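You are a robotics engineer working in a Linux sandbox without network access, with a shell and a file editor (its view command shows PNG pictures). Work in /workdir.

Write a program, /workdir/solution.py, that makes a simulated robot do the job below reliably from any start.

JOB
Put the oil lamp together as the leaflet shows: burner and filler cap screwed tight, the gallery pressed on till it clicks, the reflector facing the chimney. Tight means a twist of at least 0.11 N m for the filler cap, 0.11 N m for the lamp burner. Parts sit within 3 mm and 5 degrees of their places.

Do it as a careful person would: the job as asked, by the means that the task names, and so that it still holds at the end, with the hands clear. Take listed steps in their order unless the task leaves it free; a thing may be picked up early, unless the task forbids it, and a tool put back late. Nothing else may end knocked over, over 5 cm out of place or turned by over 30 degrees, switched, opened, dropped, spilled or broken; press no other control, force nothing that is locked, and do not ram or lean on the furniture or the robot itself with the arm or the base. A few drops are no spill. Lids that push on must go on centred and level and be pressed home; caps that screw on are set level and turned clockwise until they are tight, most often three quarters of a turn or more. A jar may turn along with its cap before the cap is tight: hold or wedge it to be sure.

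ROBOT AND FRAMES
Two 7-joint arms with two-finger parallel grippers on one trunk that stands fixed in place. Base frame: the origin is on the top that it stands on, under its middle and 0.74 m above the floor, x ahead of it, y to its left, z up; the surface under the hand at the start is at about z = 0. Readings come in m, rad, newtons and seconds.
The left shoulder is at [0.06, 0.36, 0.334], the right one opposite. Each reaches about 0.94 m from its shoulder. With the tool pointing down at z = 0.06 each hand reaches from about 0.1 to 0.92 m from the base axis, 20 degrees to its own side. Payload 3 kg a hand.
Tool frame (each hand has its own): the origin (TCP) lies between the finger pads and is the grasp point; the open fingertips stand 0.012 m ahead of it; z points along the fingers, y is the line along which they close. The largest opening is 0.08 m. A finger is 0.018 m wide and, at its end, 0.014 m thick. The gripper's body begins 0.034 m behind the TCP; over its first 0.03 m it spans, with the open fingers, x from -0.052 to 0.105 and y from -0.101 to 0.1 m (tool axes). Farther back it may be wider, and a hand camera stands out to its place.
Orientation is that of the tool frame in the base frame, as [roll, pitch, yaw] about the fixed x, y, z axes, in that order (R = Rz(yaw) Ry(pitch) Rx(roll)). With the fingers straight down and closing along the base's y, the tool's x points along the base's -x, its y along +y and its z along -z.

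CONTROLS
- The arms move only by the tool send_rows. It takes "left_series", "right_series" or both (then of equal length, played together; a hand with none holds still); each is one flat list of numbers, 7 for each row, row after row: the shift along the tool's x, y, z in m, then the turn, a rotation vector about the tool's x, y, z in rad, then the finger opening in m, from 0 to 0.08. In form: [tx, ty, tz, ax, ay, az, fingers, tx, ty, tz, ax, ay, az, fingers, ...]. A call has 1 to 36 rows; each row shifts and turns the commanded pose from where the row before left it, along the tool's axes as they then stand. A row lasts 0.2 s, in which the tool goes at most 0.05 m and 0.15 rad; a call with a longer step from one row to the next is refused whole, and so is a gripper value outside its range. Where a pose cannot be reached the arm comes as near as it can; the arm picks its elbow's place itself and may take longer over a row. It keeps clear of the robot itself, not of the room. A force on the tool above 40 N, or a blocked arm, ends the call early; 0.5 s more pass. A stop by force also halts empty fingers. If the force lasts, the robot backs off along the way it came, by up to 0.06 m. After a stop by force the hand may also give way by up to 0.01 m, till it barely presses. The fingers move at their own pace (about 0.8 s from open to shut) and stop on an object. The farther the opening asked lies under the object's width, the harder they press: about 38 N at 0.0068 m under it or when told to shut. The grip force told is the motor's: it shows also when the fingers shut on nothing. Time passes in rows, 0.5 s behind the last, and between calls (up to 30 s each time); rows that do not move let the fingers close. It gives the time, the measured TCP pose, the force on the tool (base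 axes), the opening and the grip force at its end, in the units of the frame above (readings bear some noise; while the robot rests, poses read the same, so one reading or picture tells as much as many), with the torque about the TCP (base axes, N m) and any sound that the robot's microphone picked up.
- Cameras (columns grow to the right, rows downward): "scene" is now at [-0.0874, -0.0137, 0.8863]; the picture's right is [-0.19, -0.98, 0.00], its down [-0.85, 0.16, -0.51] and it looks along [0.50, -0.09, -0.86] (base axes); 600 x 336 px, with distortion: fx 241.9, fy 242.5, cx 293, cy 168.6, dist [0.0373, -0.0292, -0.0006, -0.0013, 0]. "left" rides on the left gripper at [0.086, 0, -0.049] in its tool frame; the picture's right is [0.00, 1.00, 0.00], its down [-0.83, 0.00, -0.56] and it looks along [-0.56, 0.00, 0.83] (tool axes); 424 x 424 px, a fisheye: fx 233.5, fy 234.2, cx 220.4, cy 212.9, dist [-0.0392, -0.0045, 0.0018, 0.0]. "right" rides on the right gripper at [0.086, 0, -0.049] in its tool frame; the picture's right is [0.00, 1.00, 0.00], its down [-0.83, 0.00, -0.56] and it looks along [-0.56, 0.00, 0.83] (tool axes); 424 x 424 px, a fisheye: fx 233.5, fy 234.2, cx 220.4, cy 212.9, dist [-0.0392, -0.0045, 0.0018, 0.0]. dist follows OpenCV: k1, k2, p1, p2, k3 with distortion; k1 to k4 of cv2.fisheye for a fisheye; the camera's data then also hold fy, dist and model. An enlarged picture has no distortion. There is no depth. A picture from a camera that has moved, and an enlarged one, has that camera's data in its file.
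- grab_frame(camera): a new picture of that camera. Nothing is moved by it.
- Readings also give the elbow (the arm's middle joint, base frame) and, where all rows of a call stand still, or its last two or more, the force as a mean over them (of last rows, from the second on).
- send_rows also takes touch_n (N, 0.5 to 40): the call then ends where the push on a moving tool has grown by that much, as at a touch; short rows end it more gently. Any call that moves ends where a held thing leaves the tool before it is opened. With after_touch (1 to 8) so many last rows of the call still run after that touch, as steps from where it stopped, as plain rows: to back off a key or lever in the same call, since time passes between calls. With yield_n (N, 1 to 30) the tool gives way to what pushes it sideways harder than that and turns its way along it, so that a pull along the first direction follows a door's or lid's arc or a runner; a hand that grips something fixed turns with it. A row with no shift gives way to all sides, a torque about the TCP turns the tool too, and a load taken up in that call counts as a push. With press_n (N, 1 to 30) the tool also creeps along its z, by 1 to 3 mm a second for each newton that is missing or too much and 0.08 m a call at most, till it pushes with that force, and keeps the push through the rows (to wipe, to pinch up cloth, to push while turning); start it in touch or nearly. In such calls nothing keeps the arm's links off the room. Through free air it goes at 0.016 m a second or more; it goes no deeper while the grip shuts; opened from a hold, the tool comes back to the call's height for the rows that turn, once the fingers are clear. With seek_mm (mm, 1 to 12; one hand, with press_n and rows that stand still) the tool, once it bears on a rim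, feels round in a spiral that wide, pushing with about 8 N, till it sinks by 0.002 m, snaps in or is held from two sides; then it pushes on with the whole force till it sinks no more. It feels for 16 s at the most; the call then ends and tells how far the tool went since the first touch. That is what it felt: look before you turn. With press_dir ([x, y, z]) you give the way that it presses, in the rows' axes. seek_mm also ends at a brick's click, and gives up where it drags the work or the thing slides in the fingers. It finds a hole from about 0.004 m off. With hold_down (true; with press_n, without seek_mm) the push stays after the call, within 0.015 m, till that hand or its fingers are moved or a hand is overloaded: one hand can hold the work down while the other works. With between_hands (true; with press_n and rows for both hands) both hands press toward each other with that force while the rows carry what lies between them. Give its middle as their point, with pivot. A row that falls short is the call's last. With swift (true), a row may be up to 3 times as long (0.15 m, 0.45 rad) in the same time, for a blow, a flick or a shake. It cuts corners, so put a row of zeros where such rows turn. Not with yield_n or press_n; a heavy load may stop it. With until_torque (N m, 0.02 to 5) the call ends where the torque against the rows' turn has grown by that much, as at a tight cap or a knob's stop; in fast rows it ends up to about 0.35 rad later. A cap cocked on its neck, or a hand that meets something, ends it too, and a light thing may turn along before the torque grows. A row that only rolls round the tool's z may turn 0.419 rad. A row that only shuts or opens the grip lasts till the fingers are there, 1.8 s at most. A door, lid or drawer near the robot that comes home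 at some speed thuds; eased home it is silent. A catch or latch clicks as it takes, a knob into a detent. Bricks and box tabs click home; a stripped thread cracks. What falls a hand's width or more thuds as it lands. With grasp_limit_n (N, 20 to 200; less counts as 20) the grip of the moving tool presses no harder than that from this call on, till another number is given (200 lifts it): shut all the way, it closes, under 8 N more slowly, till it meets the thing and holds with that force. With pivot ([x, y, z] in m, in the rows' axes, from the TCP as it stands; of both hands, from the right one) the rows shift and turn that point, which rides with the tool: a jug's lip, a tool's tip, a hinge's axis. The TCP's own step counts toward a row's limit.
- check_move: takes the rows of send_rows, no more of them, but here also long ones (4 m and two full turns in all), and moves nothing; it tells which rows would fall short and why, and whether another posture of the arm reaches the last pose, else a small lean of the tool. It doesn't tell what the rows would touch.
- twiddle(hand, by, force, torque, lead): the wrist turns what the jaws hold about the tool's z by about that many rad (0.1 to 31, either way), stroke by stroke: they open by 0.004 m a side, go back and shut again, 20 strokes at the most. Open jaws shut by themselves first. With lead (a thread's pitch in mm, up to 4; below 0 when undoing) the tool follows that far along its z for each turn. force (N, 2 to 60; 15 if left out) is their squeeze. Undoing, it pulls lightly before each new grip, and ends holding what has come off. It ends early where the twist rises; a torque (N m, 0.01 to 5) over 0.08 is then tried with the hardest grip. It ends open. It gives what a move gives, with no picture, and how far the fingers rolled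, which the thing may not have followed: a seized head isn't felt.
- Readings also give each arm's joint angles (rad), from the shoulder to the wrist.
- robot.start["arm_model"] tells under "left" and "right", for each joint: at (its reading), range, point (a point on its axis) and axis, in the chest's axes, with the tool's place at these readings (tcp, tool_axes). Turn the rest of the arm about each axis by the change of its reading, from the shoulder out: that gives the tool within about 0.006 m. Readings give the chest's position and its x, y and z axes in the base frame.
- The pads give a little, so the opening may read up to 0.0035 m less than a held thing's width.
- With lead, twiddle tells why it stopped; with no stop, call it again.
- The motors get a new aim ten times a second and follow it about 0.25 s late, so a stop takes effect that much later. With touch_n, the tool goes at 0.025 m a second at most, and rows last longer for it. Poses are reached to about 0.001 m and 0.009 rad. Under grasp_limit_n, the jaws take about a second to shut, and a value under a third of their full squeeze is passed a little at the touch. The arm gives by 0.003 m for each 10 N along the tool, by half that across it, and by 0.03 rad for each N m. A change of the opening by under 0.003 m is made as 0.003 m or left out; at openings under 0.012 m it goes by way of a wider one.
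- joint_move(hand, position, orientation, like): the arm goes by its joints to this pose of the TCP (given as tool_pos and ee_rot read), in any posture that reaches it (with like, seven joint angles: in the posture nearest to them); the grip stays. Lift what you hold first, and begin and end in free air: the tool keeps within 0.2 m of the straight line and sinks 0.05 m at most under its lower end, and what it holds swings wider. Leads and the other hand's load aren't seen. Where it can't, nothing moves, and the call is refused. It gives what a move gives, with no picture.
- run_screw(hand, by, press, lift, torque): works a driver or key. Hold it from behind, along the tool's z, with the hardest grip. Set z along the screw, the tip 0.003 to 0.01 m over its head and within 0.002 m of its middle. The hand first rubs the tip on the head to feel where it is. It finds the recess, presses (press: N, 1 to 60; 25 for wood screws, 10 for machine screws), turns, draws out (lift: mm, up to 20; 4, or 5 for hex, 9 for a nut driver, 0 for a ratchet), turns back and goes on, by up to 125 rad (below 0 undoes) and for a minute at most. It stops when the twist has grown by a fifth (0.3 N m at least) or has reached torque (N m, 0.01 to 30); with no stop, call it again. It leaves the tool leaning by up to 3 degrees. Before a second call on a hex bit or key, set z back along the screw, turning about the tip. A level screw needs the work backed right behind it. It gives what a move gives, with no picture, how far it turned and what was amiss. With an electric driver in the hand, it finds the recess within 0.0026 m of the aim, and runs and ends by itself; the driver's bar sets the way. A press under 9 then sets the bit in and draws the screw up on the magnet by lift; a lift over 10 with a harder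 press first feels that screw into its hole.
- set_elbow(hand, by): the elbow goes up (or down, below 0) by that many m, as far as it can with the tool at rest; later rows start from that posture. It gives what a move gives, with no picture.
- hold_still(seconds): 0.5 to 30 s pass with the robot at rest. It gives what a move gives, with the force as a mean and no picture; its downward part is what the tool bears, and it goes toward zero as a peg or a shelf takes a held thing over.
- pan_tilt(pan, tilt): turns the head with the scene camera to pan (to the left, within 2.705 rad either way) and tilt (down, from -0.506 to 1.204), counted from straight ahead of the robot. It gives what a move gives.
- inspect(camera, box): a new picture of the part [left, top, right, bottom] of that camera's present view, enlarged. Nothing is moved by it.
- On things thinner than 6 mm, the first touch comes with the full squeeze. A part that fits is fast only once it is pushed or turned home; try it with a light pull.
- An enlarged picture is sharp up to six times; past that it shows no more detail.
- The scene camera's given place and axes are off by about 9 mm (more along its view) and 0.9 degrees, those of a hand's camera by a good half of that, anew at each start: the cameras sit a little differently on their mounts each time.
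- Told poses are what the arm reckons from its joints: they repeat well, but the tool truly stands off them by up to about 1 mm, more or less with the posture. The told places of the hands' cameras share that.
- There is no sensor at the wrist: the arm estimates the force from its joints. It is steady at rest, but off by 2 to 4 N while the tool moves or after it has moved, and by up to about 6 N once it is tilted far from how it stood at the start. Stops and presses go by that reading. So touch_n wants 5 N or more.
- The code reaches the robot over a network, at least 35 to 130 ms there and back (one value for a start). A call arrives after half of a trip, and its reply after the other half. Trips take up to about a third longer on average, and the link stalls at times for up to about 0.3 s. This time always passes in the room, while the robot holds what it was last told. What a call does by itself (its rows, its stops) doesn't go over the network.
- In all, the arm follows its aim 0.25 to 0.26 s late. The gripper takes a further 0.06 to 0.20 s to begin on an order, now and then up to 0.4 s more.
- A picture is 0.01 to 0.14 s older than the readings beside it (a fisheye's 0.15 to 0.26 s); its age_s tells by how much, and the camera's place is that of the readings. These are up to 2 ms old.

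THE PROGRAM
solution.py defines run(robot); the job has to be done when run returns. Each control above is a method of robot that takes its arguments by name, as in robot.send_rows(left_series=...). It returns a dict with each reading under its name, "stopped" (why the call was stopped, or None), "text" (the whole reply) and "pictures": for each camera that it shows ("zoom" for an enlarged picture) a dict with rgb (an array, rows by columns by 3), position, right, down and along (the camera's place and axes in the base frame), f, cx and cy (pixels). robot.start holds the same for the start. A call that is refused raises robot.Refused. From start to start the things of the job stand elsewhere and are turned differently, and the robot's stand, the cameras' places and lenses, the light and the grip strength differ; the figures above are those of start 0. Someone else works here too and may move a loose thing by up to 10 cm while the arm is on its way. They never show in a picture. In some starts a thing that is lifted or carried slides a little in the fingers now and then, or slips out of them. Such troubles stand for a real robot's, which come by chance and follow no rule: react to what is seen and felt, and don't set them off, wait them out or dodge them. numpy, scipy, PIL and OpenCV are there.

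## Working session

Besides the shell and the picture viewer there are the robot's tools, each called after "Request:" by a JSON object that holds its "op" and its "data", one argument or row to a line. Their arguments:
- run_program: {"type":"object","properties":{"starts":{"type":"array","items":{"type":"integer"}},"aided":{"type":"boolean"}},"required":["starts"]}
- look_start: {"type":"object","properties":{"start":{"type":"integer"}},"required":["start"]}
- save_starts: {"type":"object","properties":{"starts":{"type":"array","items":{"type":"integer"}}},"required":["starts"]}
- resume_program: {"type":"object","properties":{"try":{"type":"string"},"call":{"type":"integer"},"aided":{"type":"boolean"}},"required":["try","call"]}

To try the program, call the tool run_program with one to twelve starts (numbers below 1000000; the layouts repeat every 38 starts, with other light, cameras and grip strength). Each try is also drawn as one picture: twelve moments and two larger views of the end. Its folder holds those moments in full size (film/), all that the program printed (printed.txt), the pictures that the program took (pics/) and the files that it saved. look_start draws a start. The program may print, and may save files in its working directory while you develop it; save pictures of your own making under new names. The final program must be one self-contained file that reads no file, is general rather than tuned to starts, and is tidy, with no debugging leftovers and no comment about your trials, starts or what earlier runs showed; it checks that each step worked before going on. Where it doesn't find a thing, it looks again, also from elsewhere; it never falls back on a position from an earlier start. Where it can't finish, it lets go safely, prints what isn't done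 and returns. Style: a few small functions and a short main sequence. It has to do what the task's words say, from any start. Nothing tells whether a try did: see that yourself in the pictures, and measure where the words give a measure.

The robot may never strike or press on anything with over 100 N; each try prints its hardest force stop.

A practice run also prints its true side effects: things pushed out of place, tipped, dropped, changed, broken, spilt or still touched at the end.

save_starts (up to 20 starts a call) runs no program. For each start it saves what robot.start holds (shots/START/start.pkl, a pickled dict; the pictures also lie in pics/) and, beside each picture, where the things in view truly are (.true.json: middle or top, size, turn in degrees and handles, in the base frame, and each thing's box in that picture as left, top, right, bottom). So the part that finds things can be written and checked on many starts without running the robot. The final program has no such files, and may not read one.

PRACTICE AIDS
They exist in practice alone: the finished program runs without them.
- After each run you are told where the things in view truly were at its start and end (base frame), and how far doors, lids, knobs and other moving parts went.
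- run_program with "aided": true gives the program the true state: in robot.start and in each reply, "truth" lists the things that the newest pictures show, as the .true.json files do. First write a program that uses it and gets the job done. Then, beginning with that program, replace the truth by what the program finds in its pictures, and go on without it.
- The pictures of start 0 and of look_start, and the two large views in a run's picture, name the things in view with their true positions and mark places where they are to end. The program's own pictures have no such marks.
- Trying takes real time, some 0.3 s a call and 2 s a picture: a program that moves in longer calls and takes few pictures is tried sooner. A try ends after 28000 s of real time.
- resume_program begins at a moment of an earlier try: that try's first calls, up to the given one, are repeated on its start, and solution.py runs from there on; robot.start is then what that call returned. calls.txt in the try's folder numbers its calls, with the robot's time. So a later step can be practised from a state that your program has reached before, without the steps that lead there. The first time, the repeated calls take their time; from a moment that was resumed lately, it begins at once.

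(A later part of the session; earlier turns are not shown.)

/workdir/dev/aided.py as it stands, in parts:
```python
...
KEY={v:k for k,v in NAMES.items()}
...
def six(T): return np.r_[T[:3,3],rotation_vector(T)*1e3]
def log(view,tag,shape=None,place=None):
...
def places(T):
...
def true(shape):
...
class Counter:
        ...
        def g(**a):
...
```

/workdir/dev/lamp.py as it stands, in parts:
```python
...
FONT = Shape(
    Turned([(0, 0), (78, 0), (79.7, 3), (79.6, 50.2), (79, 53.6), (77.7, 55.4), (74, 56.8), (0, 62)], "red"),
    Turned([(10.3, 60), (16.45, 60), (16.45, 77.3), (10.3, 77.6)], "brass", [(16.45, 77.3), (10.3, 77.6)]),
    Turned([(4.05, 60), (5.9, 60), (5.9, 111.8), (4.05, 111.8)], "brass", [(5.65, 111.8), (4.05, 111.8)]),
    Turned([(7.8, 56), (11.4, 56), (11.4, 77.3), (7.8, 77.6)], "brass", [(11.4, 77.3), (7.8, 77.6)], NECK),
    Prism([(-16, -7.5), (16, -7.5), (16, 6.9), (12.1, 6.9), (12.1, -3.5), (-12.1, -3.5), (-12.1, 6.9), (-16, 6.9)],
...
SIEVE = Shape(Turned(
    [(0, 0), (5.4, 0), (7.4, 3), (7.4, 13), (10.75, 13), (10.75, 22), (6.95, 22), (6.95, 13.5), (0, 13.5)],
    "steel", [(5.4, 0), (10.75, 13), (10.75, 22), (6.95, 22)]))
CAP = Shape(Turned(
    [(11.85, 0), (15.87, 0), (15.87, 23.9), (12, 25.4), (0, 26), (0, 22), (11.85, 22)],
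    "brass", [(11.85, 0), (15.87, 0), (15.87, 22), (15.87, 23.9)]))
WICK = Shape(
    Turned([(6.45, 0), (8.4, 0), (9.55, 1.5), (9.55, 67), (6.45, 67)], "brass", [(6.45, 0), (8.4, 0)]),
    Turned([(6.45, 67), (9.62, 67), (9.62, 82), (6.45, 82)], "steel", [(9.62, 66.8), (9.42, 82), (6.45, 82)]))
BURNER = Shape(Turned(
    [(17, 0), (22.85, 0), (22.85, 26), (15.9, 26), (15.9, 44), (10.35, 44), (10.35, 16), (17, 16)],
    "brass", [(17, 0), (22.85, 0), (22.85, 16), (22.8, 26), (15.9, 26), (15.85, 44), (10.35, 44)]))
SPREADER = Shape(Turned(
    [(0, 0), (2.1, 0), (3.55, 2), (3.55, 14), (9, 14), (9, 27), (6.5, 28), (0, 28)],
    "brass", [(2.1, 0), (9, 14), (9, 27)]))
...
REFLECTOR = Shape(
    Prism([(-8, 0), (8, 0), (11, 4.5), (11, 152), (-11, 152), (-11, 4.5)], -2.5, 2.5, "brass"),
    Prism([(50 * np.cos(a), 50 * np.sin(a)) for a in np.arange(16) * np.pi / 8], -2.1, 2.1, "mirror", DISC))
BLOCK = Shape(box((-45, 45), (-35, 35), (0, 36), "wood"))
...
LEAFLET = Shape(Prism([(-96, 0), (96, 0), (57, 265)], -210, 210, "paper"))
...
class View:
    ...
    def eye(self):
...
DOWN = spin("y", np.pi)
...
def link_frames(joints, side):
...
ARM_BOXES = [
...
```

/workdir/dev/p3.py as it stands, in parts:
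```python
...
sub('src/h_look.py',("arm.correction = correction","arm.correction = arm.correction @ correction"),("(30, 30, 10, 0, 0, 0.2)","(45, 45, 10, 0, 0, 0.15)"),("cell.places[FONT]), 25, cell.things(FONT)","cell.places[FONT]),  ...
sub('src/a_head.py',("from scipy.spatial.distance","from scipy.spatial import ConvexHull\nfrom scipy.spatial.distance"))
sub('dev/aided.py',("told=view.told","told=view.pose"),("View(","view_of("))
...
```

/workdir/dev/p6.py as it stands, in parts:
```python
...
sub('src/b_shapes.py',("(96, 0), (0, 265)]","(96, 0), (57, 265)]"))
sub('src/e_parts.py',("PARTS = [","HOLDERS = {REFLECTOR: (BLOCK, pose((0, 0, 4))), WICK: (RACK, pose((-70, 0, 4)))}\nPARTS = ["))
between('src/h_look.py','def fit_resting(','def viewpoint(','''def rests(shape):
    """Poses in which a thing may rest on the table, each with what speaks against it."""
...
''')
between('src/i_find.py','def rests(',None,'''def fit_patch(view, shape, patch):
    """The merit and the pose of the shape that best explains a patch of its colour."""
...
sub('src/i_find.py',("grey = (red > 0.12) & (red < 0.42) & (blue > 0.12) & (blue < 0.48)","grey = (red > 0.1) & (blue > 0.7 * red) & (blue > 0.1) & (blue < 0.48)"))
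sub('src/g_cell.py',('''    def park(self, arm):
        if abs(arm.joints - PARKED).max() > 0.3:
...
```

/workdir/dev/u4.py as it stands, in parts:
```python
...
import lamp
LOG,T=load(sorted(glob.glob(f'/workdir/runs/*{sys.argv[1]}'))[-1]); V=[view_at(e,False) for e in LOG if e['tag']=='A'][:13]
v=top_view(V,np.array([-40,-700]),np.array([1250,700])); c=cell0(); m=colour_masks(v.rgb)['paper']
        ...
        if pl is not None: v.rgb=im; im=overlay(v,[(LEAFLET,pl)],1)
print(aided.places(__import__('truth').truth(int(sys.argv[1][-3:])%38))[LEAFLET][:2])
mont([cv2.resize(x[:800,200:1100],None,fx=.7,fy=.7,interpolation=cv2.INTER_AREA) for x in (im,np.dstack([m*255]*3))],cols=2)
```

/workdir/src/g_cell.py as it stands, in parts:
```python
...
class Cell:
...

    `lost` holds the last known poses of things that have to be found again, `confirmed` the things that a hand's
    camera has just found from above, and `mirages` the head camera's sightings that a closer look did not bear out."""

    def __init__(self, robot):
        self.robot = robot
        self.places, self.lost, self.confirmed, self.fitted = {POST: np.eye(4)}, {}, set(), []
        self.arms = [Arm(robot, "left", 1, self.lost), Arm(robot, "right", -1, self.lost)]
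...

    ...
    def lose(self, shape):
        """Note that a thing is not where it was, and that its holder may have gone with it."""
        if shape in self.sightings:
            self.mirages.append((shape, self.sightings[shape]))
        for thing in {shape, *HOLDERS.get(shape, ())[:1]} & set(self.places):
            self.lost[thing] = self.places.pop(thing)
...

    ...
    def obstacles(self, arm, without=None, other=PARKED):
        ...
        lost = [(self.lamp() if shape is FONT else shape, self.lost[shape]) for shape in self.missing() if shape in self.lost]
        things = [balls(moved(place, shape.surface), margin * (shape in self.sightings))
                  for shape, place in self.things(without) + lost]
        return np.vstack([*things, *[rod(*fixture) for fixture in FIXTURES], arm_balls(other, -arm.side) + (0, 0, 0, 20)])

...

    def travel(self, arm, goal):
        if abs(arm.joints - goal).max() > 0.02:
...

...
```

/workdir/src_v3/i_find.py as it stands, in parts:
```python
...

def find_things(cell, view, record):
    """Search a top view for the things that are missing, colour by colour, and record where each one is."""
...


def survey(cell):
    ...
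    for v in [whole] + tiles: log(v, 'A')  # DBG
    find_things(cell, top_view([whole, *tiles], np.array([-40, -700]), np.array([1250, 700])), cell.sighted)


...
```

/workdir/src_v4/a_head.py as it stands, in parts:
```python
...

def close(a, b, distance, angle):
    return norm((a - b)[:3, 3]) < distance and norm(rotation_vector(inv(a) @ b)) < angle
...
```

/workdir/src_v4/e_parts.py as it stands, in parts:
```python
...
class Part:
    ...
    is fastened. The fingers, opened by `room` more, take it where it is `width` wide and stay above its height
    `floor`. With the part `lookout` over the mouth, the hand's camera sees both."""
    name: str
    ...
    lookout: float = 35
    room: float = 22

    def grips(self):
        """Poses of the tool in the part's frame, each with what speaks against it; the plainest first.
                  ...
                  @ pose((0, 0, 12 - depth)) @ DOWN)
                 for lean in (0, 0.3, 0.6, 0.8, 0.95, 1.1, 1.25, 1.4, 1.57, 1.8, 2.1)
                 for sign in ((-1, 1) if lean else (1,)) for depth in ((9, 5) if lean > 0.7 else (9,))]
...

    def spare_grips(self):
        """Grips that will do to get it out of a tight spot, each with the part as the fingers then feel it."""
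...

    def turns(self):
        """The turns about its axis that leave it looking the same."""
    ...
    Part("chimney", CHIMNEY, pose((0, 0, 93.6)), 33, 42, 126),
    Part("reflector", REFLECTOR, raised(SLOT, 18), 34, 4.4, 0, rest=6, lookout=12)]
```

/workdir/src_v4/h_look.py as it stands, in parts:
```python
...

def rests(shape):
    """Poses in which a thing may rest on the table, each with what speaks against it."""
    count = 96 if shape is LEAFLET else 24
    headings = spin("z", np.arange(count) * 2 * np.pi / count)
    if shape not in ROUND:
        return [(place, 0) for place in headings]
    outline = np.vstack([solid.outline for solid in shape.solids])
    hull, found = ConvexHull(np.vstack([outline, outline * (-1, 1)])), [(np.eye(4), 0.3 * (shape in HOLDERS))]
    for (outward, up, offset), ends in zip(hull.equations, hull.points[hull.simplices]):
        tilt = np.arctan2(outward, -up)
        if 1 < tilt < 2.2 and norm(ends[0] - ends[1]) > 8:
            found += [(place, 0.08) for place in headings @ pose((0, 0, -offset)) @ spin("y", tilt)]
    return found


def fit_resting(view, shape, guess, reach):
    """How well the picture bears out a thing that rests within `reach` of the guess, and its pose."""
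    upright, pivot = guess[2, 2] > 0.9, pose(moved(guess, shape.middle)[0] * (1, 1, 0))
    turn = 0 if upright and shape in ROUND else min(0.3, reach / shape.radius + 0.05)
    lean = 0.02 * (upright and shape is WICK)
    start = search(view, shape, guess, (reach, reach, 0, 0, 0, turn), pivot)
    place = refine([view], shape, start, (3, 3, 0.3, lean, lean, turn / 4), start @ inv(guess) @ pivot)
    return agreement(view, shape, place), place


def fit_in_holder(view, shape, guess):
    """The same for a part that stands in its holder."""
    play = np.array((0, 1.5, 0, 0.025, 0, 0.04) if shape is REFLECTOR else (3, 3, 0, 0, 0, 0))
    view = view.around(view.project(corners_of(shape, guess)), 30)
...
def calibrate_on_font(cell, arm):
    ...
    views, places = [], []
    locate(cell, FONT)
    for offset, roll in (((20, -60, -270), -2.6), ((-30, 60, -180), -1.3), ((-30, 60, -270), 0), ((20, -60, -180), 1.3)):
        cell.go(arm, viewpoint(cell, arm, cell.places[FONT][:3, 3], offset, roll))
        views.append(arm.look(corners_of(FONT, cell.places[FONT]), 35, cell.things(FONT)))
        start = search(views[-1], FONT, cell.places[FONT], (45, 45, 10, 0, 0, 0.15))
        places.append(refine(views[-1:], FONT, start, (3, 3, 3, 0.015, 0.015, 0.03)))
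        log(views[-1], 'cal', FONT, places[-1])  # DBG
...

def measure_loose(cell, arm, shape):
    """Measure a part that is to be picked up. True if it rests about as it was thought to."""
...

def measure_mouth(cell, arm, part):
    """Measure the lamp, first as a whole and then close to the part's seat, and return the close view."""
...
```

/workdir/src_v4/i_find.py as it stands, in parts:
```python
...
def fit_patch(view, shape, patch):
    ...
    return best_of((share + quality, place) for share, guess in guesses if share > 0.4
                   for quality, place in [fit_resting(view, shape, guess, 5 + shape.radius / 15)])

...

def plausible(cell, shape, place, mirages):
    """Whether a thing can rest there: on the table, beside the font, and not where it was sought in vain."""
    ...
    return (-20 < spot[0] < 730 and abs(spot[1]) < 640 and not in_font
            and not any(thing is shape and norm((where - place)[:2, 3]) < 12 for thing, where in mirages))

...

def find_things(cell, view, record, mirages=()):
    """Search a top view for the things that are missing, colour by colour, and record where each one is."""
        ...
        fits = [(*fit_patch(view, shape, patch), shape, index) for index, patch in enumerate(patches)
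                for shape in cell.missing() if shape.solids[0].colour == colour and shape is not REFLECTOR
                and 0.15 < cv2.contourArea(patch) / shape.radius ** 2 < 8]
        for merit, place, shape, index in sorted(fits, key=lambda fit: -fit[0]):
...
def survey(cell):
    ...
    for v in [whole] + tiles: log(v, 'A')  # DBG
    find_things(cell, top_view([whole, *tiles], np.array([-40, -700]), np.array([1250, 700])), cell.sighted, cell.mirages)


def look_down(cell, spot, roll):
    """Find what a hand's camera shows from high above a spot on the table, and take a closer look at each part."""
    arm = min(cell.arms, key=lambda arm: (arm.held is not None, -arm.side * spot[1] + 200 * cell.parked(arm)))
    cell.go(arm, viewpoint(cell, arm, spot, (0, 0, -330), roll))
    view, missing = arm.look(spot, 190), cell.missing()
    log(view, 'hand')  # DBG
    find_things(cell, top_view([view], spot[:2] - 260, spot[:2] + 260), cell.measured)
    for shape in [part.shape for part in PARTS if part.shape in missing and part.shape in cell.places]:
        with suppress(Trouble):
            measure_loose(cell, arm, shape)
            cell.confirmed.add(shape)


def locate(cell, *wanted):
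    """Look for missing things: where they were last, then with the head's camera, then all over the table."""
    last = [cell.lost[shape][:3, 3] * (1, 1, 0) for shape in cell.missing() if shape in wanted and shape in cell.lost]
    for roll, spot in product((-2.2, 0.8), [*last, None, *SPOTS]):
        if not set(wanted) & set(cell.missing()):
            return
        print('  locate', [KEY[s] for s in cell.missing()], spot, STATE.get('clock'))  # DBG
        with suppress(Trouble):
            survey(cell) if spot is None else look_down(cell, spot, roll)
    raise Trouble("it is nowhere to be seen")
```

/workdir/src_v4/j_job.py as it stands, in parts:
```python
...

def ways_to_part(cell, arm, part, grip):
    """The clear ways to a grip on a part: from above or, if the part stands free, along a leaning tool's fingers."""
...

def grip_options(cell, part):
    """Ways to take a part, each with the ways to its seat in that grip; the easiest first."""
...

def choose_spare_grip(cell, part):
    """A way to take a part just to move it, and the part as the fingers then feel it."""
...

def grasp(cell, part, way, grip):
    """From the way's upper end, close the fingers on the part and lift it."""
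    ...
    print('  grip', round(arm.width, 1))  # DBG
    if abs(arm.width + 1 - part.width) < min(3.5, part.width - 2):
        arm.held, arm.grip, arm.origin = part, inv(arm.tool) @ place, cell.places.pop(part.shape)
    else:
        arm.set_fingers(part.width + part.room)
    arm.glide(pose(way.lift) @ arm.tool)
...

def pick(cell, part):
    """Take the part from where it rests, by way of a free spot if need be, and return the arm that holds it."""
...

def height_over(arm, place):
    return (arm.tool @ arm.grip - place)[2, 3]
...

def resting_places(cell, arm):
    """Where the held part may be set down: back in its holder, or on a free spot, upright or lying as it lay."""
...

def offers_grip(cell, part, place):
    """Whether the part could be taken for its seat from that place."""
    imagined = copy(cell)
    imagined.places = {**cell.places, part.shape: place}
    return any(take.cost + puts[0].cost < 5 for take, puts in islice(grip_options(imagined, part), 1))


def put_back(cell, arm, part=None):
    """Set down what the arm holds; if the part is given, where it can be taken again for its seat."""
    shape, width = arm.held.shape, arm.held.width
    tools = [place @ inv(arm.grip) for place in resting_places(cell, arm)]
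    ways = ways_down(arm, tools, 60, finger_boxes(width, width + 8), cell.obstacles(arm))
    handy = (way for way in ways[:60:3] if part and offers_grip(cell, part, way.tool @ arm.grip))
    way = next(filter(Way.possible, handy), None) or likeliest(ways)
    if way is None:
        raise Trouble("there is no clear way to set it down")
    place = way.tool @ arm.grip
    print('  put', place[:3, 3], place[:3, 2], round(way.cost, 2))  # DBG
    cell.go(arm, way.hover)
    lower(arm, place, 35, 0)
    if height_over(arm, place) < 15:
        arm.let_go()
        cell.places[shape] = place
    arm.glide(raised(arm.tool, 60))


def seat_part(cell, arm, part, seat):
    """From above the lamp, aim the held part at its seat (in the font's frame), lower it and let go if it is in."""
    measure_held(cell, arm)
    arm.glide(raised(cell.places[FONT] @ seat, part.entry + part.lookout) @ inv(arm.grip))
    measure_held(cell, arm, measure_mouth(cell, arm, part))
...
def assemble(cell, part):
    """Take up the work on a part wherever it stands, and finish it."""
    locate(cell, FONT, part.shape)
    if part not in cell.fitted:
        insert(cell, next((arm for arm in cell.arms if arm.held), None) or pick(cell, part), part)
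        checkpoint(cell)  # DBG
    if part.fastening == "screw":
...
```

View /workdir/pics/a.png

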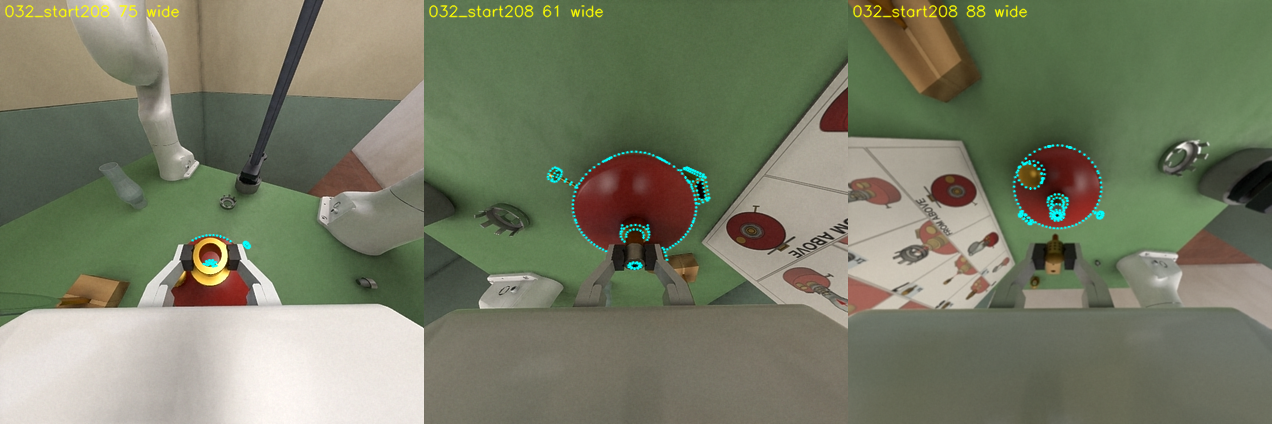

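```bash
cd /workdir/dev; cat > /tmp/e.py <<'E'
from sub import *
# ---- parts
between('src/e_parts.py','    def spare_grips(self):','    def turns(self):','')
sub('src/e_parts.py',
 ("With the part `lookout` over the mouth, the hand's camera sees both.","With the tool drawn back by `lookout`, its camera sees both the part and the mouth.\n    The opening at a good grip is within `slack` of the width."),
 ("    room: float = 22\n","    room: float = 22\n    slack: float = 3.5\n"),
 ("rest=6, lookout=12)","rest=6, lookout=12, slack=2.4)"),
 ("1.4, 1.57, 1.8, 2.1)","1.4, 1.57)"))
# ---- cell
sub('src/g_cell.py',
 ('''`confirmed` the things that a hand's
    camera has just found from above, and `mirages` the head camera's sightings that a closer look did not bear out."""''',
  '''`examined` the parts that have been
    looked at from several sides where they rest, and `mirages` the sightings that a closer look did not bear out."""'''),
 ("self.places, self.lost, self.confirmed, self.fitted","self.places, self.lost, self.examined, self.fitted"),
 ('''        if shape in self.sightings:
            self.mirages.append((shape, self.sightings[shape]))
        for thing''','''        self.examined.discard(shape)
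        for thing'''),
 ('''    def travel(self, arm, goal):''','''    def arm_for(self, spot):
        """The arm that is best placed to look at a spot."""
        return min(self.arms, key=lambda arm: (arm.held is not None, -arm.side * spot[1] + 200 * self.parked(arm)))

    def travel(self, arm, goal):'''))
# ---- looking
between('src/h_look.py','def rests(shape):','def fit_resting(','''def rests(shape):
    """Poses in which a thing may rest on the table, each with what speaks against it."""
    count = 96 if shape is LEAFLET else 24
    headings = spin("z", np.arange(count) * 2 * np.pi / count)
    if shape is REFLECTOR:
        attitudes = spin("x", np.outer((-1, 1), (np.pi / 2, np.pi / 2 + 0.2)).ravel())
        return [(place, 0.08) for attitude in attitudes for place in headings @ grounded(shape, attitude)]
    if shape not in ROUND:
        return [(place, 0) for place in headings]
    outline = np.vstack([solid.outline for solid in shape.solids])
    hull, found = ConvexHull(np.vstack([outline, outline * (-1, 1)])), [(np.eye(4), 0.3 * (shape in HOLDERS))]
    for (outward, up, offset), ends in zip(hull.equations, hull.points[hull.simplices]):
        tilt = np.arctan2(outward, -up)
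        if 1 < tilt < 2.2 and norm(ends[0] - ends[1]) > 8:
            found += [(place, 0.08) for place in headings @ pose((0, 0, -offset)) @ spin("y", tilt)]
    return found + [(grounded(shape, DOWN), 0.08)] * (shape in (SIEVE, CAP, BURNER, SPREADER))


def grounded(shape, place):
    return raised(place, -moved(place, shape.surface)[:, 2].min())


def centred(shape, place, spot):
    """The pose shifted sideways so that the thing's middle is over the spot."""
    return pose((spot - moved(place, shape.middle)[0]) * (1, 1, 0)) @ place


''')
between('src/h_look.py','def measure_loose(','def measure_mouth(','''def examine(cell, shape):
    """Look at a part from three sides to tell how it has come to rest."""
    guess, views = cell.places[shape], []
    spot = moved(guess, shape.middle)[0]
    arm = cell.arm_for(spot)
    for roll in (-0.8, -2.4, 0.8):
        cell.go(arm, viewpoint(cell, arm, spot, (0, 0, -60 - shape.radius), roll))
        views.append(arm.look(corners_of(shape, guess), 25, cell.things(shape)))
    fits = best_rest(views, shape, spot)
    print('  examine', [round(q, 2) for q, _ in fits], fits[0][1][:3, 2], moved(fits[0][1], shape.middle)[0], true(shape))  # DBG
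    for v, (_, p) in zip(views, fits): log(v, 'exam', shape, p)  # DBG
    if np.median([quality for quality, _ in fits]) < SEEN + 0.08:
        cell.mirages.append((shape, guess))
        cell.lose(shape)
        raise Trouble("it is not where it was seen")
    may_lean = shape in HOLDERS
    cell.measured(shape, triangulate(views, shape, [place for _, place in fits]) if may_lean else best_of(fits)[1])
    if may_lean: print('  leans', cell.places[shape][:3, 2], moved(cell.places[shape], shape.middle)[0], [round(agreement(v, shape, cell.places[shape]), 2) for v in views])  # DBG
    cell.examined.add(shape)


def best_rest(views, shape, spot):
    """Of all the ways to rest near a spot, the one that explains the views best: its fit to each view."""
    coarse = [view.reduced(min(1, 250 / view.size[0])) for view in views]
    guesses = [centred(shape, rest, spot) for rest, _ in rests(shape)]
    likely = [place for view in coarse[:2] for _, place in
              sorted((fit_resting(view, shape, guess, 12) for guess in guesses), key=lambda fit: -fit[0])[:5]]
    options = [[fit_resting(view, shape, guess, 8) for view in views] for guess in likely + guesses[::len(guesses) - 1]]
    return max(options, key=lambda fits: sum(evidence(view, shape, place) for view, (_, place) in zip(views, fits)))


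def measure_loose(cell, arm, shape):
    """Measure a part that is to be picked up. True if it rests about where it was thought to."""
    guess, examined = cell.places[shape], shape in cell.examined
    view = arm.look(corners_of(shape, guess), 30, cell.things(shape))
    if shape is REFLECTOR and upright(guess):
        _, cell.places[BLOCK] = fit_resting(view, BLOCK, guess @ inv(HOLDERS[shape][1]), 20)
        quality, place = fit_in_holder(view, shape, cell.places[BLOCK] @ HOLDERS[shape][1])
        print('  block', round(_, 2), true(BLOCK))  # DBG
    else:
        quality, place = fit_resting(view, shape, guess, 28)
    print('  loose', six(place), six(inv(guess) @ place)[:2], round(quality, 2), true(shape))  # DBG
    log(view, 'loose', shape, place)  # DBG
    if examined and 0.25 < quality < SEEN:
        return True
    if quality < (SEEN if examined or shape in HOLDERS else 0.55):
        if shape in cell.sightings:
            cell.mirages.append((shape, cell.sightings[shape]))
        cell.lose(shape)
        raise Trouble("it is not as it was seen")
    cell.measured(shape, place)
    return norm(corners_of(shape, place) - corners_of(shape, guess), axis=1).max() < 15


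''')
sub('src/h_look.py',('''    upright, pivot = guess[2, 2] > 0.9, pose(moved(guess, shape.middle)[0] * (1, 1, 0))
    turn = 0 if upright and shape in ROUND else min(0.3, reach / shape.radius + 0.05)
    lean = 0.02 * (upright and shape is WICK)
''','''    pivot = pose(moved(guess, shape.middle)[0] * (1, 1, 0))
    turn = 0 if abs(guess[2, 2]) > 0.9 and shape in ROUND else min(0.3, reach / shape.radius + 0.05)
    lean = 0.02 * (upright(guess) and shape is WICK)
'''))
sub('src/a_head.py',('''def close(a, b,''','''def upright(frame):
    return frame[2, 2] > 0.9


def close(a, b,'''))
# ---- finding
sub('src/i_find.py',
 ("fit_resting(view, shape, guess, 5 + shape.radius / 15)])","fit_resting(view, shape, guess, 5 + shape.radius * max(0.07, 0.9 - share))])"),
 ("""                for shape in cell.missing() if shape.solids[0].colour == colour and shape is not REFLECTOR
                and 0.15 <""","""                for shape in cell.missing() if shape.solids[0].colour == colour
                and (shape is not REFLECTOR or shape in cell.lost) and 0.1 <"""))
between('src/i_find.py','def look_down(','','''def look_down(cell, spot, roll):
    """Find what a hand's camera shows from high above a spot on the table."""
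    arm = cell.arm_for(spot)
    cell.go(arm, viewpoint(cell, arm, spot, (0, 0, -330), roll))
    view = arm.look(spot, 190)
    log(view, 'hand')  # DBG
    find_things(cell, top_view([view], spot[:2] - 260, spot[:2] + 260), cell.measured)


def locate(cell, *wanted):
    """Look for missing things: where they were last, then with the head's camera, then all over the table.

    A part that was lost or hard to find may lie any way up, so it is examined."""
    last = [cell.lost[shape][:3, 3] * (1, 1, 0) for shape in cell.missing() if shape in wanted and shape in cell.lost]
    for roll in (-2.2, 0.8):
        for spot in [*last, None, *SPOTS]:
            missing = cell.missing()
            if not set(wanted) & set(missing):
                return
            print('  locate', [KEY[s] for s in cell.missing()], spot, STATE.get('clock'))  # DBG
            with suppress(Trouble):
                survey(cell) if spot is None else look_down(cell, spot, roll)
            for shape in [part.shape for part in PARTS if part.shape in missing and part.shape in cell.places]:
                if (spot is not None or shape in cell.lost) and not in_holder(shape, cell.places[shape]):
                    with suppress(Trouble):
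                        examine(cell, shape)
        cell.mirages.clear()
    raise Trouble("it is nowhere to be seen")
''')
sub('src/i_find.py',
 ("def plausible(cell, shape, place, mirages):","def plausible(cell, shape, place):"),
 ("for thing, where in mirages))","for thing, where in cell.mirages))"),
 ("def find_things(cell, view, record, mirages=()):","def find_things(cell, view, record):"),
 ("plausible(cell, shape, place, mirages)","plausible(cell, shape, place)"),
 (", cell.sighted, cell.mirages)",", cell.sighted)"))
sub('src/h_look.py',('''def fit_in_holder(''','''def in_holder(shape, place):
    return shape in HOLDERS and upright(place)


def fit_in_holder('''))
# ---- job
between('src/j_job.py','def ways_to_part(','def grip_options(','''def ways_to_grip(arm, tools, height, fingers, obstacles, load):
    """The clear ways to these tool poses: from above or, for a leaning tool with room for its load, along the fingers."""
    along = [approach(arm, tool, -65 * tool[:3, 2], fingers + load, obstacles) for tool in tools if load and tool[2, 2] > -0.85]
    return ways_down(arm, tools, height, fingers, obstacles) + easiest_first(along)


def load_boxes(part, grip):
    return [(inv(grip), low.clip((-99, -99, 5)), high, 0) for low, high in part.shape.bounds]


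def ways_to_part(cell, arm, part, grip):
    """The clear ways to a grip on a part where it rests."""
    place = cell.places[part.shape]
    tools = [tool for tool in place @ part.turns() @ grip if abs(tool[2, 1]) < 0.15 and tool[2, 2] < -0.2]
    return ways_to_grip(arm, tools, max(60, part.entry), finger_boxes(part.width, min(80, part.width + part.room)),
                        cell.obstacles(arm, part.shape), [] if in_holder(part.shape, place) else load_boxes(part, grip))


''')
between('src/j_job.py','def choose_spare_grip(','def grasp(','''def spare_grips(part, place):
    """Tool poses that will do just to move a part, each with what speaks against it and the part as it then feels.

    Best are grips that are square to its axis and lean toward its top."""
    points = moved(place, part.shape.surface)
    point = moved(place, np.array([0, 0, 65]) if part.shape is REFLECTOR else part.shape.middle)[0]
    for turn, lean, back in product(np.arange(24) * np.pi / 12, (0, -0.4, 0.4, -0.6, -0.76), (0, 14)):
        tool = pose(point) @ spin("z", np.arctan2(*place[1::-1, 2]) + turn) @ spin("y", lean) @ DOWN
        tool = tool @ pose((0, 0, min(-back, (point[2] - 1.5 - 9 * abs(np.sin(lean))) / np.cos(lean) - 12)))
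        x, y, z = moved(inv(tool), points).T
        y, skew = y[(abs(x) < 10) & (z < 11)], abs(tool[:3, 1] @ place[:3, 2])
        if len(y) and 8 < np.ptp(y) < 70 and (skew < 0.1 or part.shape in ROUND):
            penalty = 8 * skew * np.sqrt(1.001 - skew ** 2) + 12 * max(0, tool[:3, 2] @ place[:3, 2] - 0.7) + back / 5
            yield (penalty, tool @ pose((0, (y.min() + y.max()) / 2, 0)),
                   replace(part, width=np.ptp(y), room=12, slack=np.ptp(y) / 2, fastening=""))


def choose_spare_grip(cell, part):
    """A way to take a part just to move it, and the part as it then feels."""
    place, felt = cell.places[part.shape], {}
    obstacles, grips = [cell.obstacles(arm) for arm in cell.arms], list(spare_grips(part, place))
    for (arm, around), (penalty, tool, variant) in product(zip(cell.arms, obstacles), grips):
        fingers = finger_boxes(*[min(80, variant.width + variant.room)] * 2)
        for way in ways_to_grip(arm, [tool], 60, fingers, around, fingers):
            way.cost += penalty + way.lift[:2].any()
            felt[way] = variant
    way = likeliest(easiest_first(felt))
    if way is None:
        cell.lose(part.shape)
        raise Trouble("there is no clear way to grip it")
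    return way, felt[way]


''')
sub('src/j_job.py',
 ("< min(3.5, part.width - 2):","< part.slack:"),
 ("""inv(arm.tool) @ place, cell.places.pop(part.shape)
""","""inv(arm.tool) @ place, cell.places.pop(part.shape)
        cell.examined.discard(part.shape)
"""))
between('src/j_job.py','def pick(','def height_over(','''def hand_over(cell, giver, part):
    """Hold the part up for the other hand to take in one of its proper grips, and return that arm."""
    taker, fingers = cell.other(giver), finger_boxes(part.width, part.width + part.room)
    options, tools = [], pose((380, 0, 380)) @ spin("z", np.arange(24) * np.pi / 12) @ DOWN
    for hold in ways_down(giver, tools, 0, giver.boxes()[len(ARM_BOXES):], cell.obstacles(giver)):
        obstacles = cell.obstacles(taker, other=hold.hover)
        for penalty, grip in part.grips():
            tool = hold.tool @ giver.grip @ grip
            take = approach(taker, tool, -80 * tool[:3, 2], fingers, obstacles)
            options += [(-hold.cost - take.cost - penalty, hold, take, grip)] if take else []
    if not options:
        raise Trouble("there is no way to hand it over")
    _, hold, take, grip = best_of(options)
    print('  hand', round(_, 2), hold.hover, take.hover)  # DBG
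    cell.go(giver, hold.hover)
    measure_held(cell, giver)
    cell.travel(taker, take.hover)
    guess = giver.tool @ giver.grip
    view = taker.look(corners_of(part.shape, guess), 15)
    place = refine([view], part.shape, guess, (2, 2, 2, 0.02, 0.02, 0.02), guess @ grip,
                   search(view, part.shape, guess, (0, 6, 0, 0, 0, 0), guess @ grip))
    print('  offered', six(inv(guess @ grip) @ place @ grip), round(agreement(view, part.shape, place), 2))  # DBG
    log(view, 'offer', part.shape, place)  # DBG
    taken = close_on(taker, part, place, grip, take.lift)
    if taken:
        giver.let_go()
    empty = giver if taken else taker
    empty.glide(empty.tool @ pose((0, 0, -80)))
    if not taken:
        raise Trouble("the other hand missed it")
    return taker


def pick(cell, part):
    """Take the part from where it rests, by way of a free spot if need be, and return the arm that holds it."""
    for _ in range(6):
        locate(cell, part.shape)
        way = choose_grip(cell, part)
        way, felt = (way, part) if way else choose_spare_grip(cell, part)
        grip = inv(cell.places[part.shape]) @ way.tool
        print(part.name, way.arm.name, 'cost', round(way.cost, 2), 'tilt', round(np.arccos(min(1, -way.tool[2, 2])), 2), round(np.arccos(min(1, -grip[2, 2])), 2), felt.room, round(felt.width), way.lift.round(), way.hover.round(2), STATE.get('clock'))  # DBG
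        cell.go(way.arm, way.hover)
        if measure_loose(cell, way.arm, part.shape):
            grasp(cell, felt, way, grip)
            if felt is part:
                return way.arm
            if part.shape is REFLECTOR and not upright(way.arm.origin):
                return hand_over(cell, way.arm, part)
            put_back(cell, way.arm, part)
    raise Trouble("it offers no grip that fits")


''')
between('src/j_job.py','def grasp(','def hand_over(','''def close_on(arm, part, place, grip, lift):
    """From `lift` away, go to a grip on the part and close the fingers. True if they have it."""
    arm.opening = min(80, part.width + part.room)
    arm.glide(pose(lift * 0.45) @ place @ grip, step=9)
    if arm.glide(place @ grip, step=4, touch_n=10):
        arm.set_fingers(0, grasp_limit_n=200 if part.fastening == "click" else 30)
    print('  grip', round(arm.width, 1))  # DBG
    if arm.opening == 0 and abs(arm.width + 1 - part.width) < part.slack:
        arm.held, arm.grip, arm.origin = part, inv(arm.tool) @ place, place
    else:
        arm.set_fingers(part.width + part.room)
    return arm.held is not None


def grasp(cell, part, way, grip):
    """From the way's upper end, take the part and lift it."""
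    arm = way.arm
    if close_on(arm, part, cell.places[part.shape], grip, way.lift):
        del cell.places[part.shape]
    cell.examined.discard(part.shape)
    arm.glide(pose(way.lift) @ arm.tool)
    if arm.held is None:
        arm.failures.append(way.hover)
        cell.lose(part.shape)
        raise Trouble("the fingers missed it")


''')
between('src/j_job.py','def resting_places(','def offers_grip(','''def attitudes(arm):
    """Tool poses in which the held part would settle on the table, each with what speaks against it.

    Best is upright, next on its side, and last as it lay before."""
    shape, found = arm.held.shape, []
    for target, play, penalty in ((0, 0.03, 0), (1.57, 0.4, 1), (np.arccos(arm.origin[2, 2].clip(-1, 1)), 0.15, 6)):
        options = []
        for tool in spin("y", np.arange(-0.9, 0.91, 0.04)) @ DOWN:
            place = grounded(shape, tool @ arm.grip)
            tool, error = place @ inv(arm.grip), abs(np.arccos(place[2, 2].clip(-1, 1)) - target)
            fingers, hand = (gap(np.tile(tool, (4, 1, 1, 1)), boxes, np.zeros((0, 4)))[0]
                             for boxes in (finger_boxes(0, 80), ARM_BOXES[-2:]))
            drop = max(0, 1.5 - fingers, 4 - hand)
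            options += [(-error - drop / 30, raised(tool, drop))] if error < play and drop < 1 + 18 * play else []
        found += [(penalty, pose(-tool[:3, 3] * (1, 1, 0)) @ tool) for _, tool in [best_of(options)] if options]
    return found


def ways_to_rest(cell, arm):
    """The ways to set the held part down: in its holder if it is held for that, or else on a free spot."""
    part, obstacles = arm.held, cell.obstacles(arm)
    fingers, (holder, slot) = finger_boxes(part.width, part.width + 8), HOLDERS.get(part.shape, (None, None))
    if in_holder(part.shape, arm.origin) or (part.shape is REFLECTOR and part in PARTS and holder in cell.places):
        place = arm.origin if upright(arm.origin) else cell.places[holder] @ slot
        turns = spin("z", (0, np.pi)) if part.shape is REFLECTOR else part.turns()
        return ways_down(arm, place @ turns @ inv(arm.grip), 60, fingers, obstacles)
    spots = np.array([(x, y, 0) for x in (280, 370, 460, 550) for y in range(-360, 361, 90)])
    room = (cdist(spots, obstacles[:, :3]) - obstacles[:, 3]).min(1) - part.shape.radius
    free = [spots[index] for index in np.argsort(-room)[:8] if room[index] > 10]
    return easiest_first(replace(way, cost=way.cost + penalty) for penalty, tool in attitudes(arm) for spot in free for way in
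                         ways_down(arm, pose(spot) @ spin("z", np.arange(18) * np.pi / 9) @ tool, 60, fingers, obstacles))


''')
between('src/j_job.py','def offers_grip(','def seat_part(','''def offers_grip(cell, part, place):
    """Whether the part could be taken for its seat once it has settled from that pose."""
    rest = max((rest for rest, _ in rests(part.shape)), key=lambda rest: rest[:3, 2] @ place[:3, 2])
    imagined = copy(cell)
    imagined.places = {**cell.places, part.shape: centred(part.shape, rest, moved(place, part.shape.middle)[0])}
    return any(take.cost + puts[0].cost < 5 for take, puts in islice(grip_options(imagined, part), 1))


def put_back(cell, arm, part=None):
    """Set down what the arm holds; if the part is given, where it can be taken again for its seat."""
    shape, ways = arm.held.shape, ways_to_rest(cell, arm)
    handy = (way for way in ways[:80:4] if part and shape in ROUND and offers_grip(cell, part, way.tool @ arm.grip))
    way = next(filter(Way.possible, handy), None) or likeliest(ways)
    if way is None:
        raise Trouble("there is no clear way to set it down")
    place = way.tool @ arm.grip
    print('  put', place[:3, 3], place[:3, 2], round(way.cost, 2))  # DBG
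    cell.go(arm, way.hover)
    lower(arm, place, 35, 0)
    if height_over(arm, place) < 15:
        arm.let_go()
        cell.lost[shape] = place
    arm.glide(raised(arm.tool, 60))


''')
sub('src/j_job.py',
 ("arm.glide(raised(cell.places[FONT] @ seat, part.entry + part.lookout) @ inv(arm.grip))",
  "arm.glide(raised(cell.places[FONT] @ seat, part.entry + 4) @ inv(arm.grip) @ pose((0, 0, 4 - part.lookout)))"),
 ('''    locate(cell, FONT, part.shape)
    if part not in cell.fitted:
        insert(cell, next((arm for arm in cell.arms if arm.held), None) or pick(cell, part), part)
''','''    locate(cell, FONT)
    for arm in [arm for arm in cell.arms if arm.held not in (None, part)]:
        put_back(cell, arm)
    if part not in cell.fitted:
        insert(cell, next((arm for arm in cell.arms if arm.held), None) or pick(cell, part), part)
'''))
E
PYTHONPATH=.:$PYTHONPATH python3 /tmp/e.py; python3 build.py; cat t7.py; ls ../runs | grep -c .
```

```text
unused [] undefined [] lines 1651 long [137, 746, 781, 798, 825, 859, 1304, 1498]
"""offline planner check"""
import aided,truth,sys,time,pickle
from aided import *
class R:
    class Refused(Exception): pass
for s in eval(sys.argv[1]):
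    r=R(); r.start=pickle.load(open(f'/workdir/shots/{s}/start.pkl','rb')); c=Cell(r); W=places(truth.truth(s)); t=time.time()
    for sh,p in W.items(): c.sighted(sh,p)
    c.measured(FONT,W[FONT]); out=[]
    for p in PARTS:
        if p.shape in c.places:
            try:
                w,puts=next(grip_options(c,p)); a=w.arm; put=puts[0]; out.append(f"{a.name[0]}{np.arccos(min(1,-w.tool[2,2])):.1f}{'s'*int(w.lift[:2].any())}/{w.cost:.1f}/{put.cost:.1f}"); a.tool=put.tool
            except StopIteration: out.append('FAIL '+p.name)
        c.places.pop(p.shape,0); c.sightings.pop(p.shape,0); c.fitted.append(p)
        if p.fastening=='screw':
            try: w,arc=choose_arc(c,p); out.append(f"[{w.arm.name[0]}{arc:.1f}]")
            except Trouble: out.append('FAILARC')
    print(s,*out,round(time.time()-t),flush=True)
86
```

```bash
cd /workdir/dev; cat > /tmp/e.py <<'E'
from sub import *
sub('src/g_cell.py',
 ('''        things = [balls(moved(place, shape.surface), margin * (shape in self.sightings))
                  for shape, place in self.things(without) + lost]
''','''        load = [(holder.held.shape, link_frames(other, holder.side)[TOOL] @ holder.grip) for holder in [self.other(arm)]
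                if holder.held is not None and holder.held.shape is not without]
        things = [balls(moved(place, shape.surface), margin * (shape in self.sightings))
                  for shape, place in self.things(without) + lost + load]
'''))
sub('src/j_job.py',("cell.obstacles(taker, other=hold.hover)","cell.obstacles(taker, part.shape, hold.hover)"))
E
PYTHONPATH=.:$PYTHONPATH python3 /tmp/e.py; python3 build.py; cat > u7.py <<'E'
import re,glob,collections,numpy as np
Q=collections.defaultdict(list)
for f in glob.glob('/workdir/runs/02[4-9]*/out.txt')+glob.glob('/workdir/runs/03*/out.txt'):
    L=open(f).read().split('\n')
    for i,l in enumerate(L):
        m=re.match(r'([a-z ]+) (left|right) cost',l)
        if m:
            nxt=[x for x in L[i+1:i+9]]
            q=[x for x in nxt if x.startswith('  loose')]; g=[k for k,x in enumerate(nxt) if x.startswith('  grip')]
            if q and g and not any('missed' in x or 'not where' in x for x in nxt[:g[0]+2]):
                Q[m[1]].append(float(re.search(r'\] ([\d.]+) ?(T|$)',q[0])[1]))
for k,v in Q.items(): print(k,len(v),sorted(v)[:9],np.median(v))
E
python3 u7.py; (timeout 550 python3 d1.py "range(0,len(runs),2)" > d1c.txt; cut -c1-250 d1c.txt)
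```

```text
unused [] undefined [] lines 1653 long [137, 746, 781, 798, 825, 859, 1306, 1500]
filler sieve 37 [0.25, 0.51, 0.57, 0.57, 0.61, 0.62, 0.64, 0.66, 0.69] 0.73
filler cap 48 [0.4, 0.6, 0.65, 0.7, 0.7, 0.77, 0.78, 0.79, 0.79] 0.84
wick 33 [0.8, 0.8, 0.81, 0.81, 0.81, 0.81, 0.82, 0.82, 0.82] 0.82
burner 38 [0.72, 0.73, 0.76, 0.76, 0.77, 0.77, 0.77, 0.77, 0.77] 0.8
flame spreader 37 [0.31, 0.35, 0.4, 0.65, 0.76, 0.79, 0.81, 0.82, 0.82] 0.85
gallery 27 [0.53, 0.59, 0.6, 0.61, 0.62, 0.62, 0.62, 0.62, 0.63] 0.64
chimney 28 [0.42, 0.43, 0.45, 0.51, 0.54, 0.56, 0.56, 0.57, 0.58] 0.64
reflector 31 [0.5, 0.51, 0.54, 0.57, 0.58, 0.59, 0.6, 0.62, 0.63] 0.67
0 t38 [] leaf 34/0d 1.66 | font 13/1d 1.74 | rack 15/1d 1.89 | bloc 16/-0d 1.65 | refl 16/1d 0.57(0.14) | wick 14 0.90(0.06) | chim 16 1.86 | cap 16 1.85 | burn 13 1.77 | spre 13 1.69 | gall 17 1.71 | siev 10 1.41 23
2 t49 ['lamp leaflet'] leaf 53/0d 1.19 | leaf 849/26d 1.16 | leaf 626/-31d 1.09 | font 26/-1d 1.78 | rack 31/0d 1.84 | bloc 31/-0d 1.76 | refl 32/-1d 0.51(0.31) | wick 33 0.87(0.19) | chim 25 1.71 | cap 28 1.83 | burn 37 1.82 | spre 33 1.71 | siev 28
4 t60 [] leaf 23/0d 1.57 | font 24/1d 1.71 | rack 19/-0d 1.78 | bloc 24/0d 1.66 | refl 24/1d 0.66(0.18) | wick 19 0.89(0.08) | chim 24 1.70 | burn 17 1.79 | spre 19 1.66 | cap 15 1.30 | gall 19 1.81 | siev 23 1.51 26
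6 t64 [] leaf 53/-2d 1.62 | font 32/0d 1.66 | bloc 34/-1d 1.71 | rack 37/-0d 1.71 | refl 34/-0d 0.55(0.18) | wick 36 0.84(0.08) | chim 25 1.50 | cap 36 1.85 | burn 35 1.74 | spre 35 1.63 | gall 30 1.78 | siev 34 1.64 56
8 100 ['filler sieve'] leaf 20/-1d 1.84 | font 17/-1d 1.73 | rack 18/-1d 1.83 | bloc 15/-1d 1.76 | refl 16/-0d 0.63(0.30) | wick 19 0.87(0.07) | chim 13 1.68 | cap 14 1.77 | burn 17 1.74 | spre 18 1.68 | gall 12 1.78 27
10 110 [] leaf 8/-1d 1.92 | font 6/-1d 1.74 | bloc 9/-0d 1.76 | rack ? 1.75 | refl 9/-0d 0.64(0.22) | wick 8 0.84(0.18) | chim 8 1.79 | burn 5 1.83 | cap 6 1.79 | spre 9 1.68 | siev 6 1.84 | gall 7 1.79 22
12 113 [] leaf 9/0d 1.66 | font 14/-1d 1.69 | rack 12/-0d 1.74 | bloc 16/-0d 1.70 | refl 15/-0d 0.58(0.29) | wick 11 0.85(0.08) | chim 16 1.65 | cap 12 1.87 | burn 12 1.79 | spre 12 1.73 | gall 16 1.79 | siev 22 1.06 26
14 t77 [] leaf 21/1d 1.91 | font 22/1d 1.71 | rack 25/0d 1.71 | bloc ? 1.64 | refl 20/1d 0.53(0.24) | wick 25 0.90(0.08) | chim 19 1.42 | cap 22 1.84 | burn 24 1.73 | spre 22 1.69 | gall 24 1.67 | siev 23 1.43 46
20 114 [] leaf 9/-0d 1.90 | font 8/0d 1.69 | rack 10/0d 1.88 | bloc 10/-1d 1.62 | refl 11/1d 0.57(0.14) | wick 9 0.88(0.07) | chim 9 1.79 | cap 11 1.82 | burn 9 1.74 | spre 10 1.68 | gall 10 1.61 | siev 13 1.30 24
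22 125 [] leaf 14/0d 1.89 | font 6/0d 1.79 | rack ? 1.84 | bloc 7/0d 1.82 | refl 7/0d 0.60(0.30) | wick 9 0.86(0.18) | chim 5 1.64 | cap 9 1.82 | burn 11 1.77 | spre 8 1.70 | siev 9 1.78 | gall 7 1.76 36
24 136 [] leaf 40/0d 1.69 | font 29/1d 1.73 | rack 27/-0d 1.79 | bloc 29/1d 1.72 | refl 28/1d 0.69(0.34) | wick 26 0.86(0.08) | chim 25 1.64 | burn 25 1.84 | spre 27 1.69 | cap 22 1.32 | gall 25 1.80 | siev 31 1.44 29
26 140 [] leaf 53/0d 1.80 | font 37/1d 1.64 | bloc 46/0d 1.68 | rack 41/1d 1.67 | refl 46/1d 0.53(0.16) | wick 40 0.86(0.07) | chim 36 1.54 | cap 44 1.87 | burn 36 1.76 | spre 38 1.69 | gall 38 1.76 | siev 36 1.62 36
28 152 [] leaf 25/0d 1.85 | font 18/0d 1.74 | rack 19/0d 1.89 | bloc 20/-0d 1.66 | refl 20/0d 0.65(0.26) | wick 18 0.89(0.05) | chim 22 1.88 | cap 19 1.86 | burn 18 1.78 | spre 18 1.72 | gall 20 1.65 | siev 19 1.40 19
30 171 [] leaf 3/2d 1.94 | font 2/1d 1.78 | rack 6/1d 1.73 | bloc 6/1d 1.68 | refl 6/0d 0.58(0.23) | wick 7 0.86(0.07) | chim 9 1.47 | cap 7 1.86 | burn 5 1.79 | spre 3 1.70 | gall 6 1.78 | siev ?L 1.21 21
32 178 [] leaf 33/0d 1.84 | font 24/1d 1.68 | rack 29/0d 1.72 | bloc 24/0d 1.72 | refl 24/1d 0.57(0.28) | wick 28 0.85(0.08) | chim 20 1.47 | cap 26 1.81 | burn 28 1.76 | spre 28 1.63 | gall 24 1.80 | siev 26 1.62 29
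34 191 [] leaf 17/-1d 1.89 | font 15/0d 1.71 | rack 18/-0d 1.72 | bloc ? 1.64 | refl 19/2d 0.51(0.14) | wick 18 0.88(0.08) | chim 501L 1.55 | chim 16 1.46 | cap 18 1.85 | burn 19 1.72 | spre 17 1.71 | gall 18 1.62 | siev 17 1.43 34
36 194 [] leaf 37/-1d 1.81 | font 29/1d 1.72 | rack 37/0d 1.72 | bloc 28/-0d 1.67 | refl 29/1d 0.57(0.21) | wick 41 0.89(0.03) | chim 24 1.47 | cap 33 1.87 | burn 34 1.79 | spre 34 1.73 | gall 29 1.75 | siev 32 1.75 21
38 196 [] leaf 18/0d 1.77 | font 17/-0d 1.78 | rack ? 1.84 | bloc 20/0d 1.71 | refl 20/1d 0.55(0.32) | wick 14 0.88(0.08) | chim 23 1.91 | cap 18 1.81 | burn 15 1.77 | spre 15 1.71 | gall 20 1.73 | siev 16 1.45 21
```

```bash
cd /workdir/dev; grep -h "t49\| 191 " d1a.txt d1b.txt | cut -c1-200; ls -d ../runs/*start49; sed -i "s/if e\['tag'\]=='A'\]/if e['tag'] in('A','tile','scene','Ascene')]/; s/int(sys.argv\[1\]\[-3:\])/int(sys.argv[1].split('start')[1])/" u4.py; python3 u4.py 032_start211; python3 u4.py 020_start49
```

```text
6 t49 ['lamp leaflet'] leaf 630/-34d 1.07 | leaf 815/79d 0.94 | font 26/-1d 1.78 | rack 31/0d 1.84 | bloc 31/-0d 1.76 | refl 32/-1d 0.51(0.31) | wick 33 0.88(0.19) | chim 25 1.57 | cap 28 1.83 | burn 
../runs/017_start49
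1.3836727350973053 1.079635917052164 (array([122.92, 440.42,  -0.  ]), np.float64(-0.4103335913080849))
1.3913132431946214 1.1580939387107605 (array([ 102.33, -441.25,    0.  ]), np.float64(0.543470585731499))
4.871159022043184 1.4764645437274941 (array([654.96, 102.84,  -0.12]), np.float64(-0.3228265881386357))
[[  0.95   0.31   0.   640.  ]
 [ -0.31   0.95   0.    88.  ]]Traceback (most recent call last):
  File "/workdir/dev/u4.py", line 6, in <module>
    LOG,T=load(sorted(glob.glob(f'/workdir/runs/*{sys.argv[1]}'))[-1]); V=[view_at(e,False) for e in LOG if e['tag'] in('A','tile','scene','Ascene')][:13]
               ~~~~~~~~~~~~~~~~~~~~~~~~~~~~~~~~~~~~~~~~~~~~~~~~~~^^^^
IndexError: list index out of range
```

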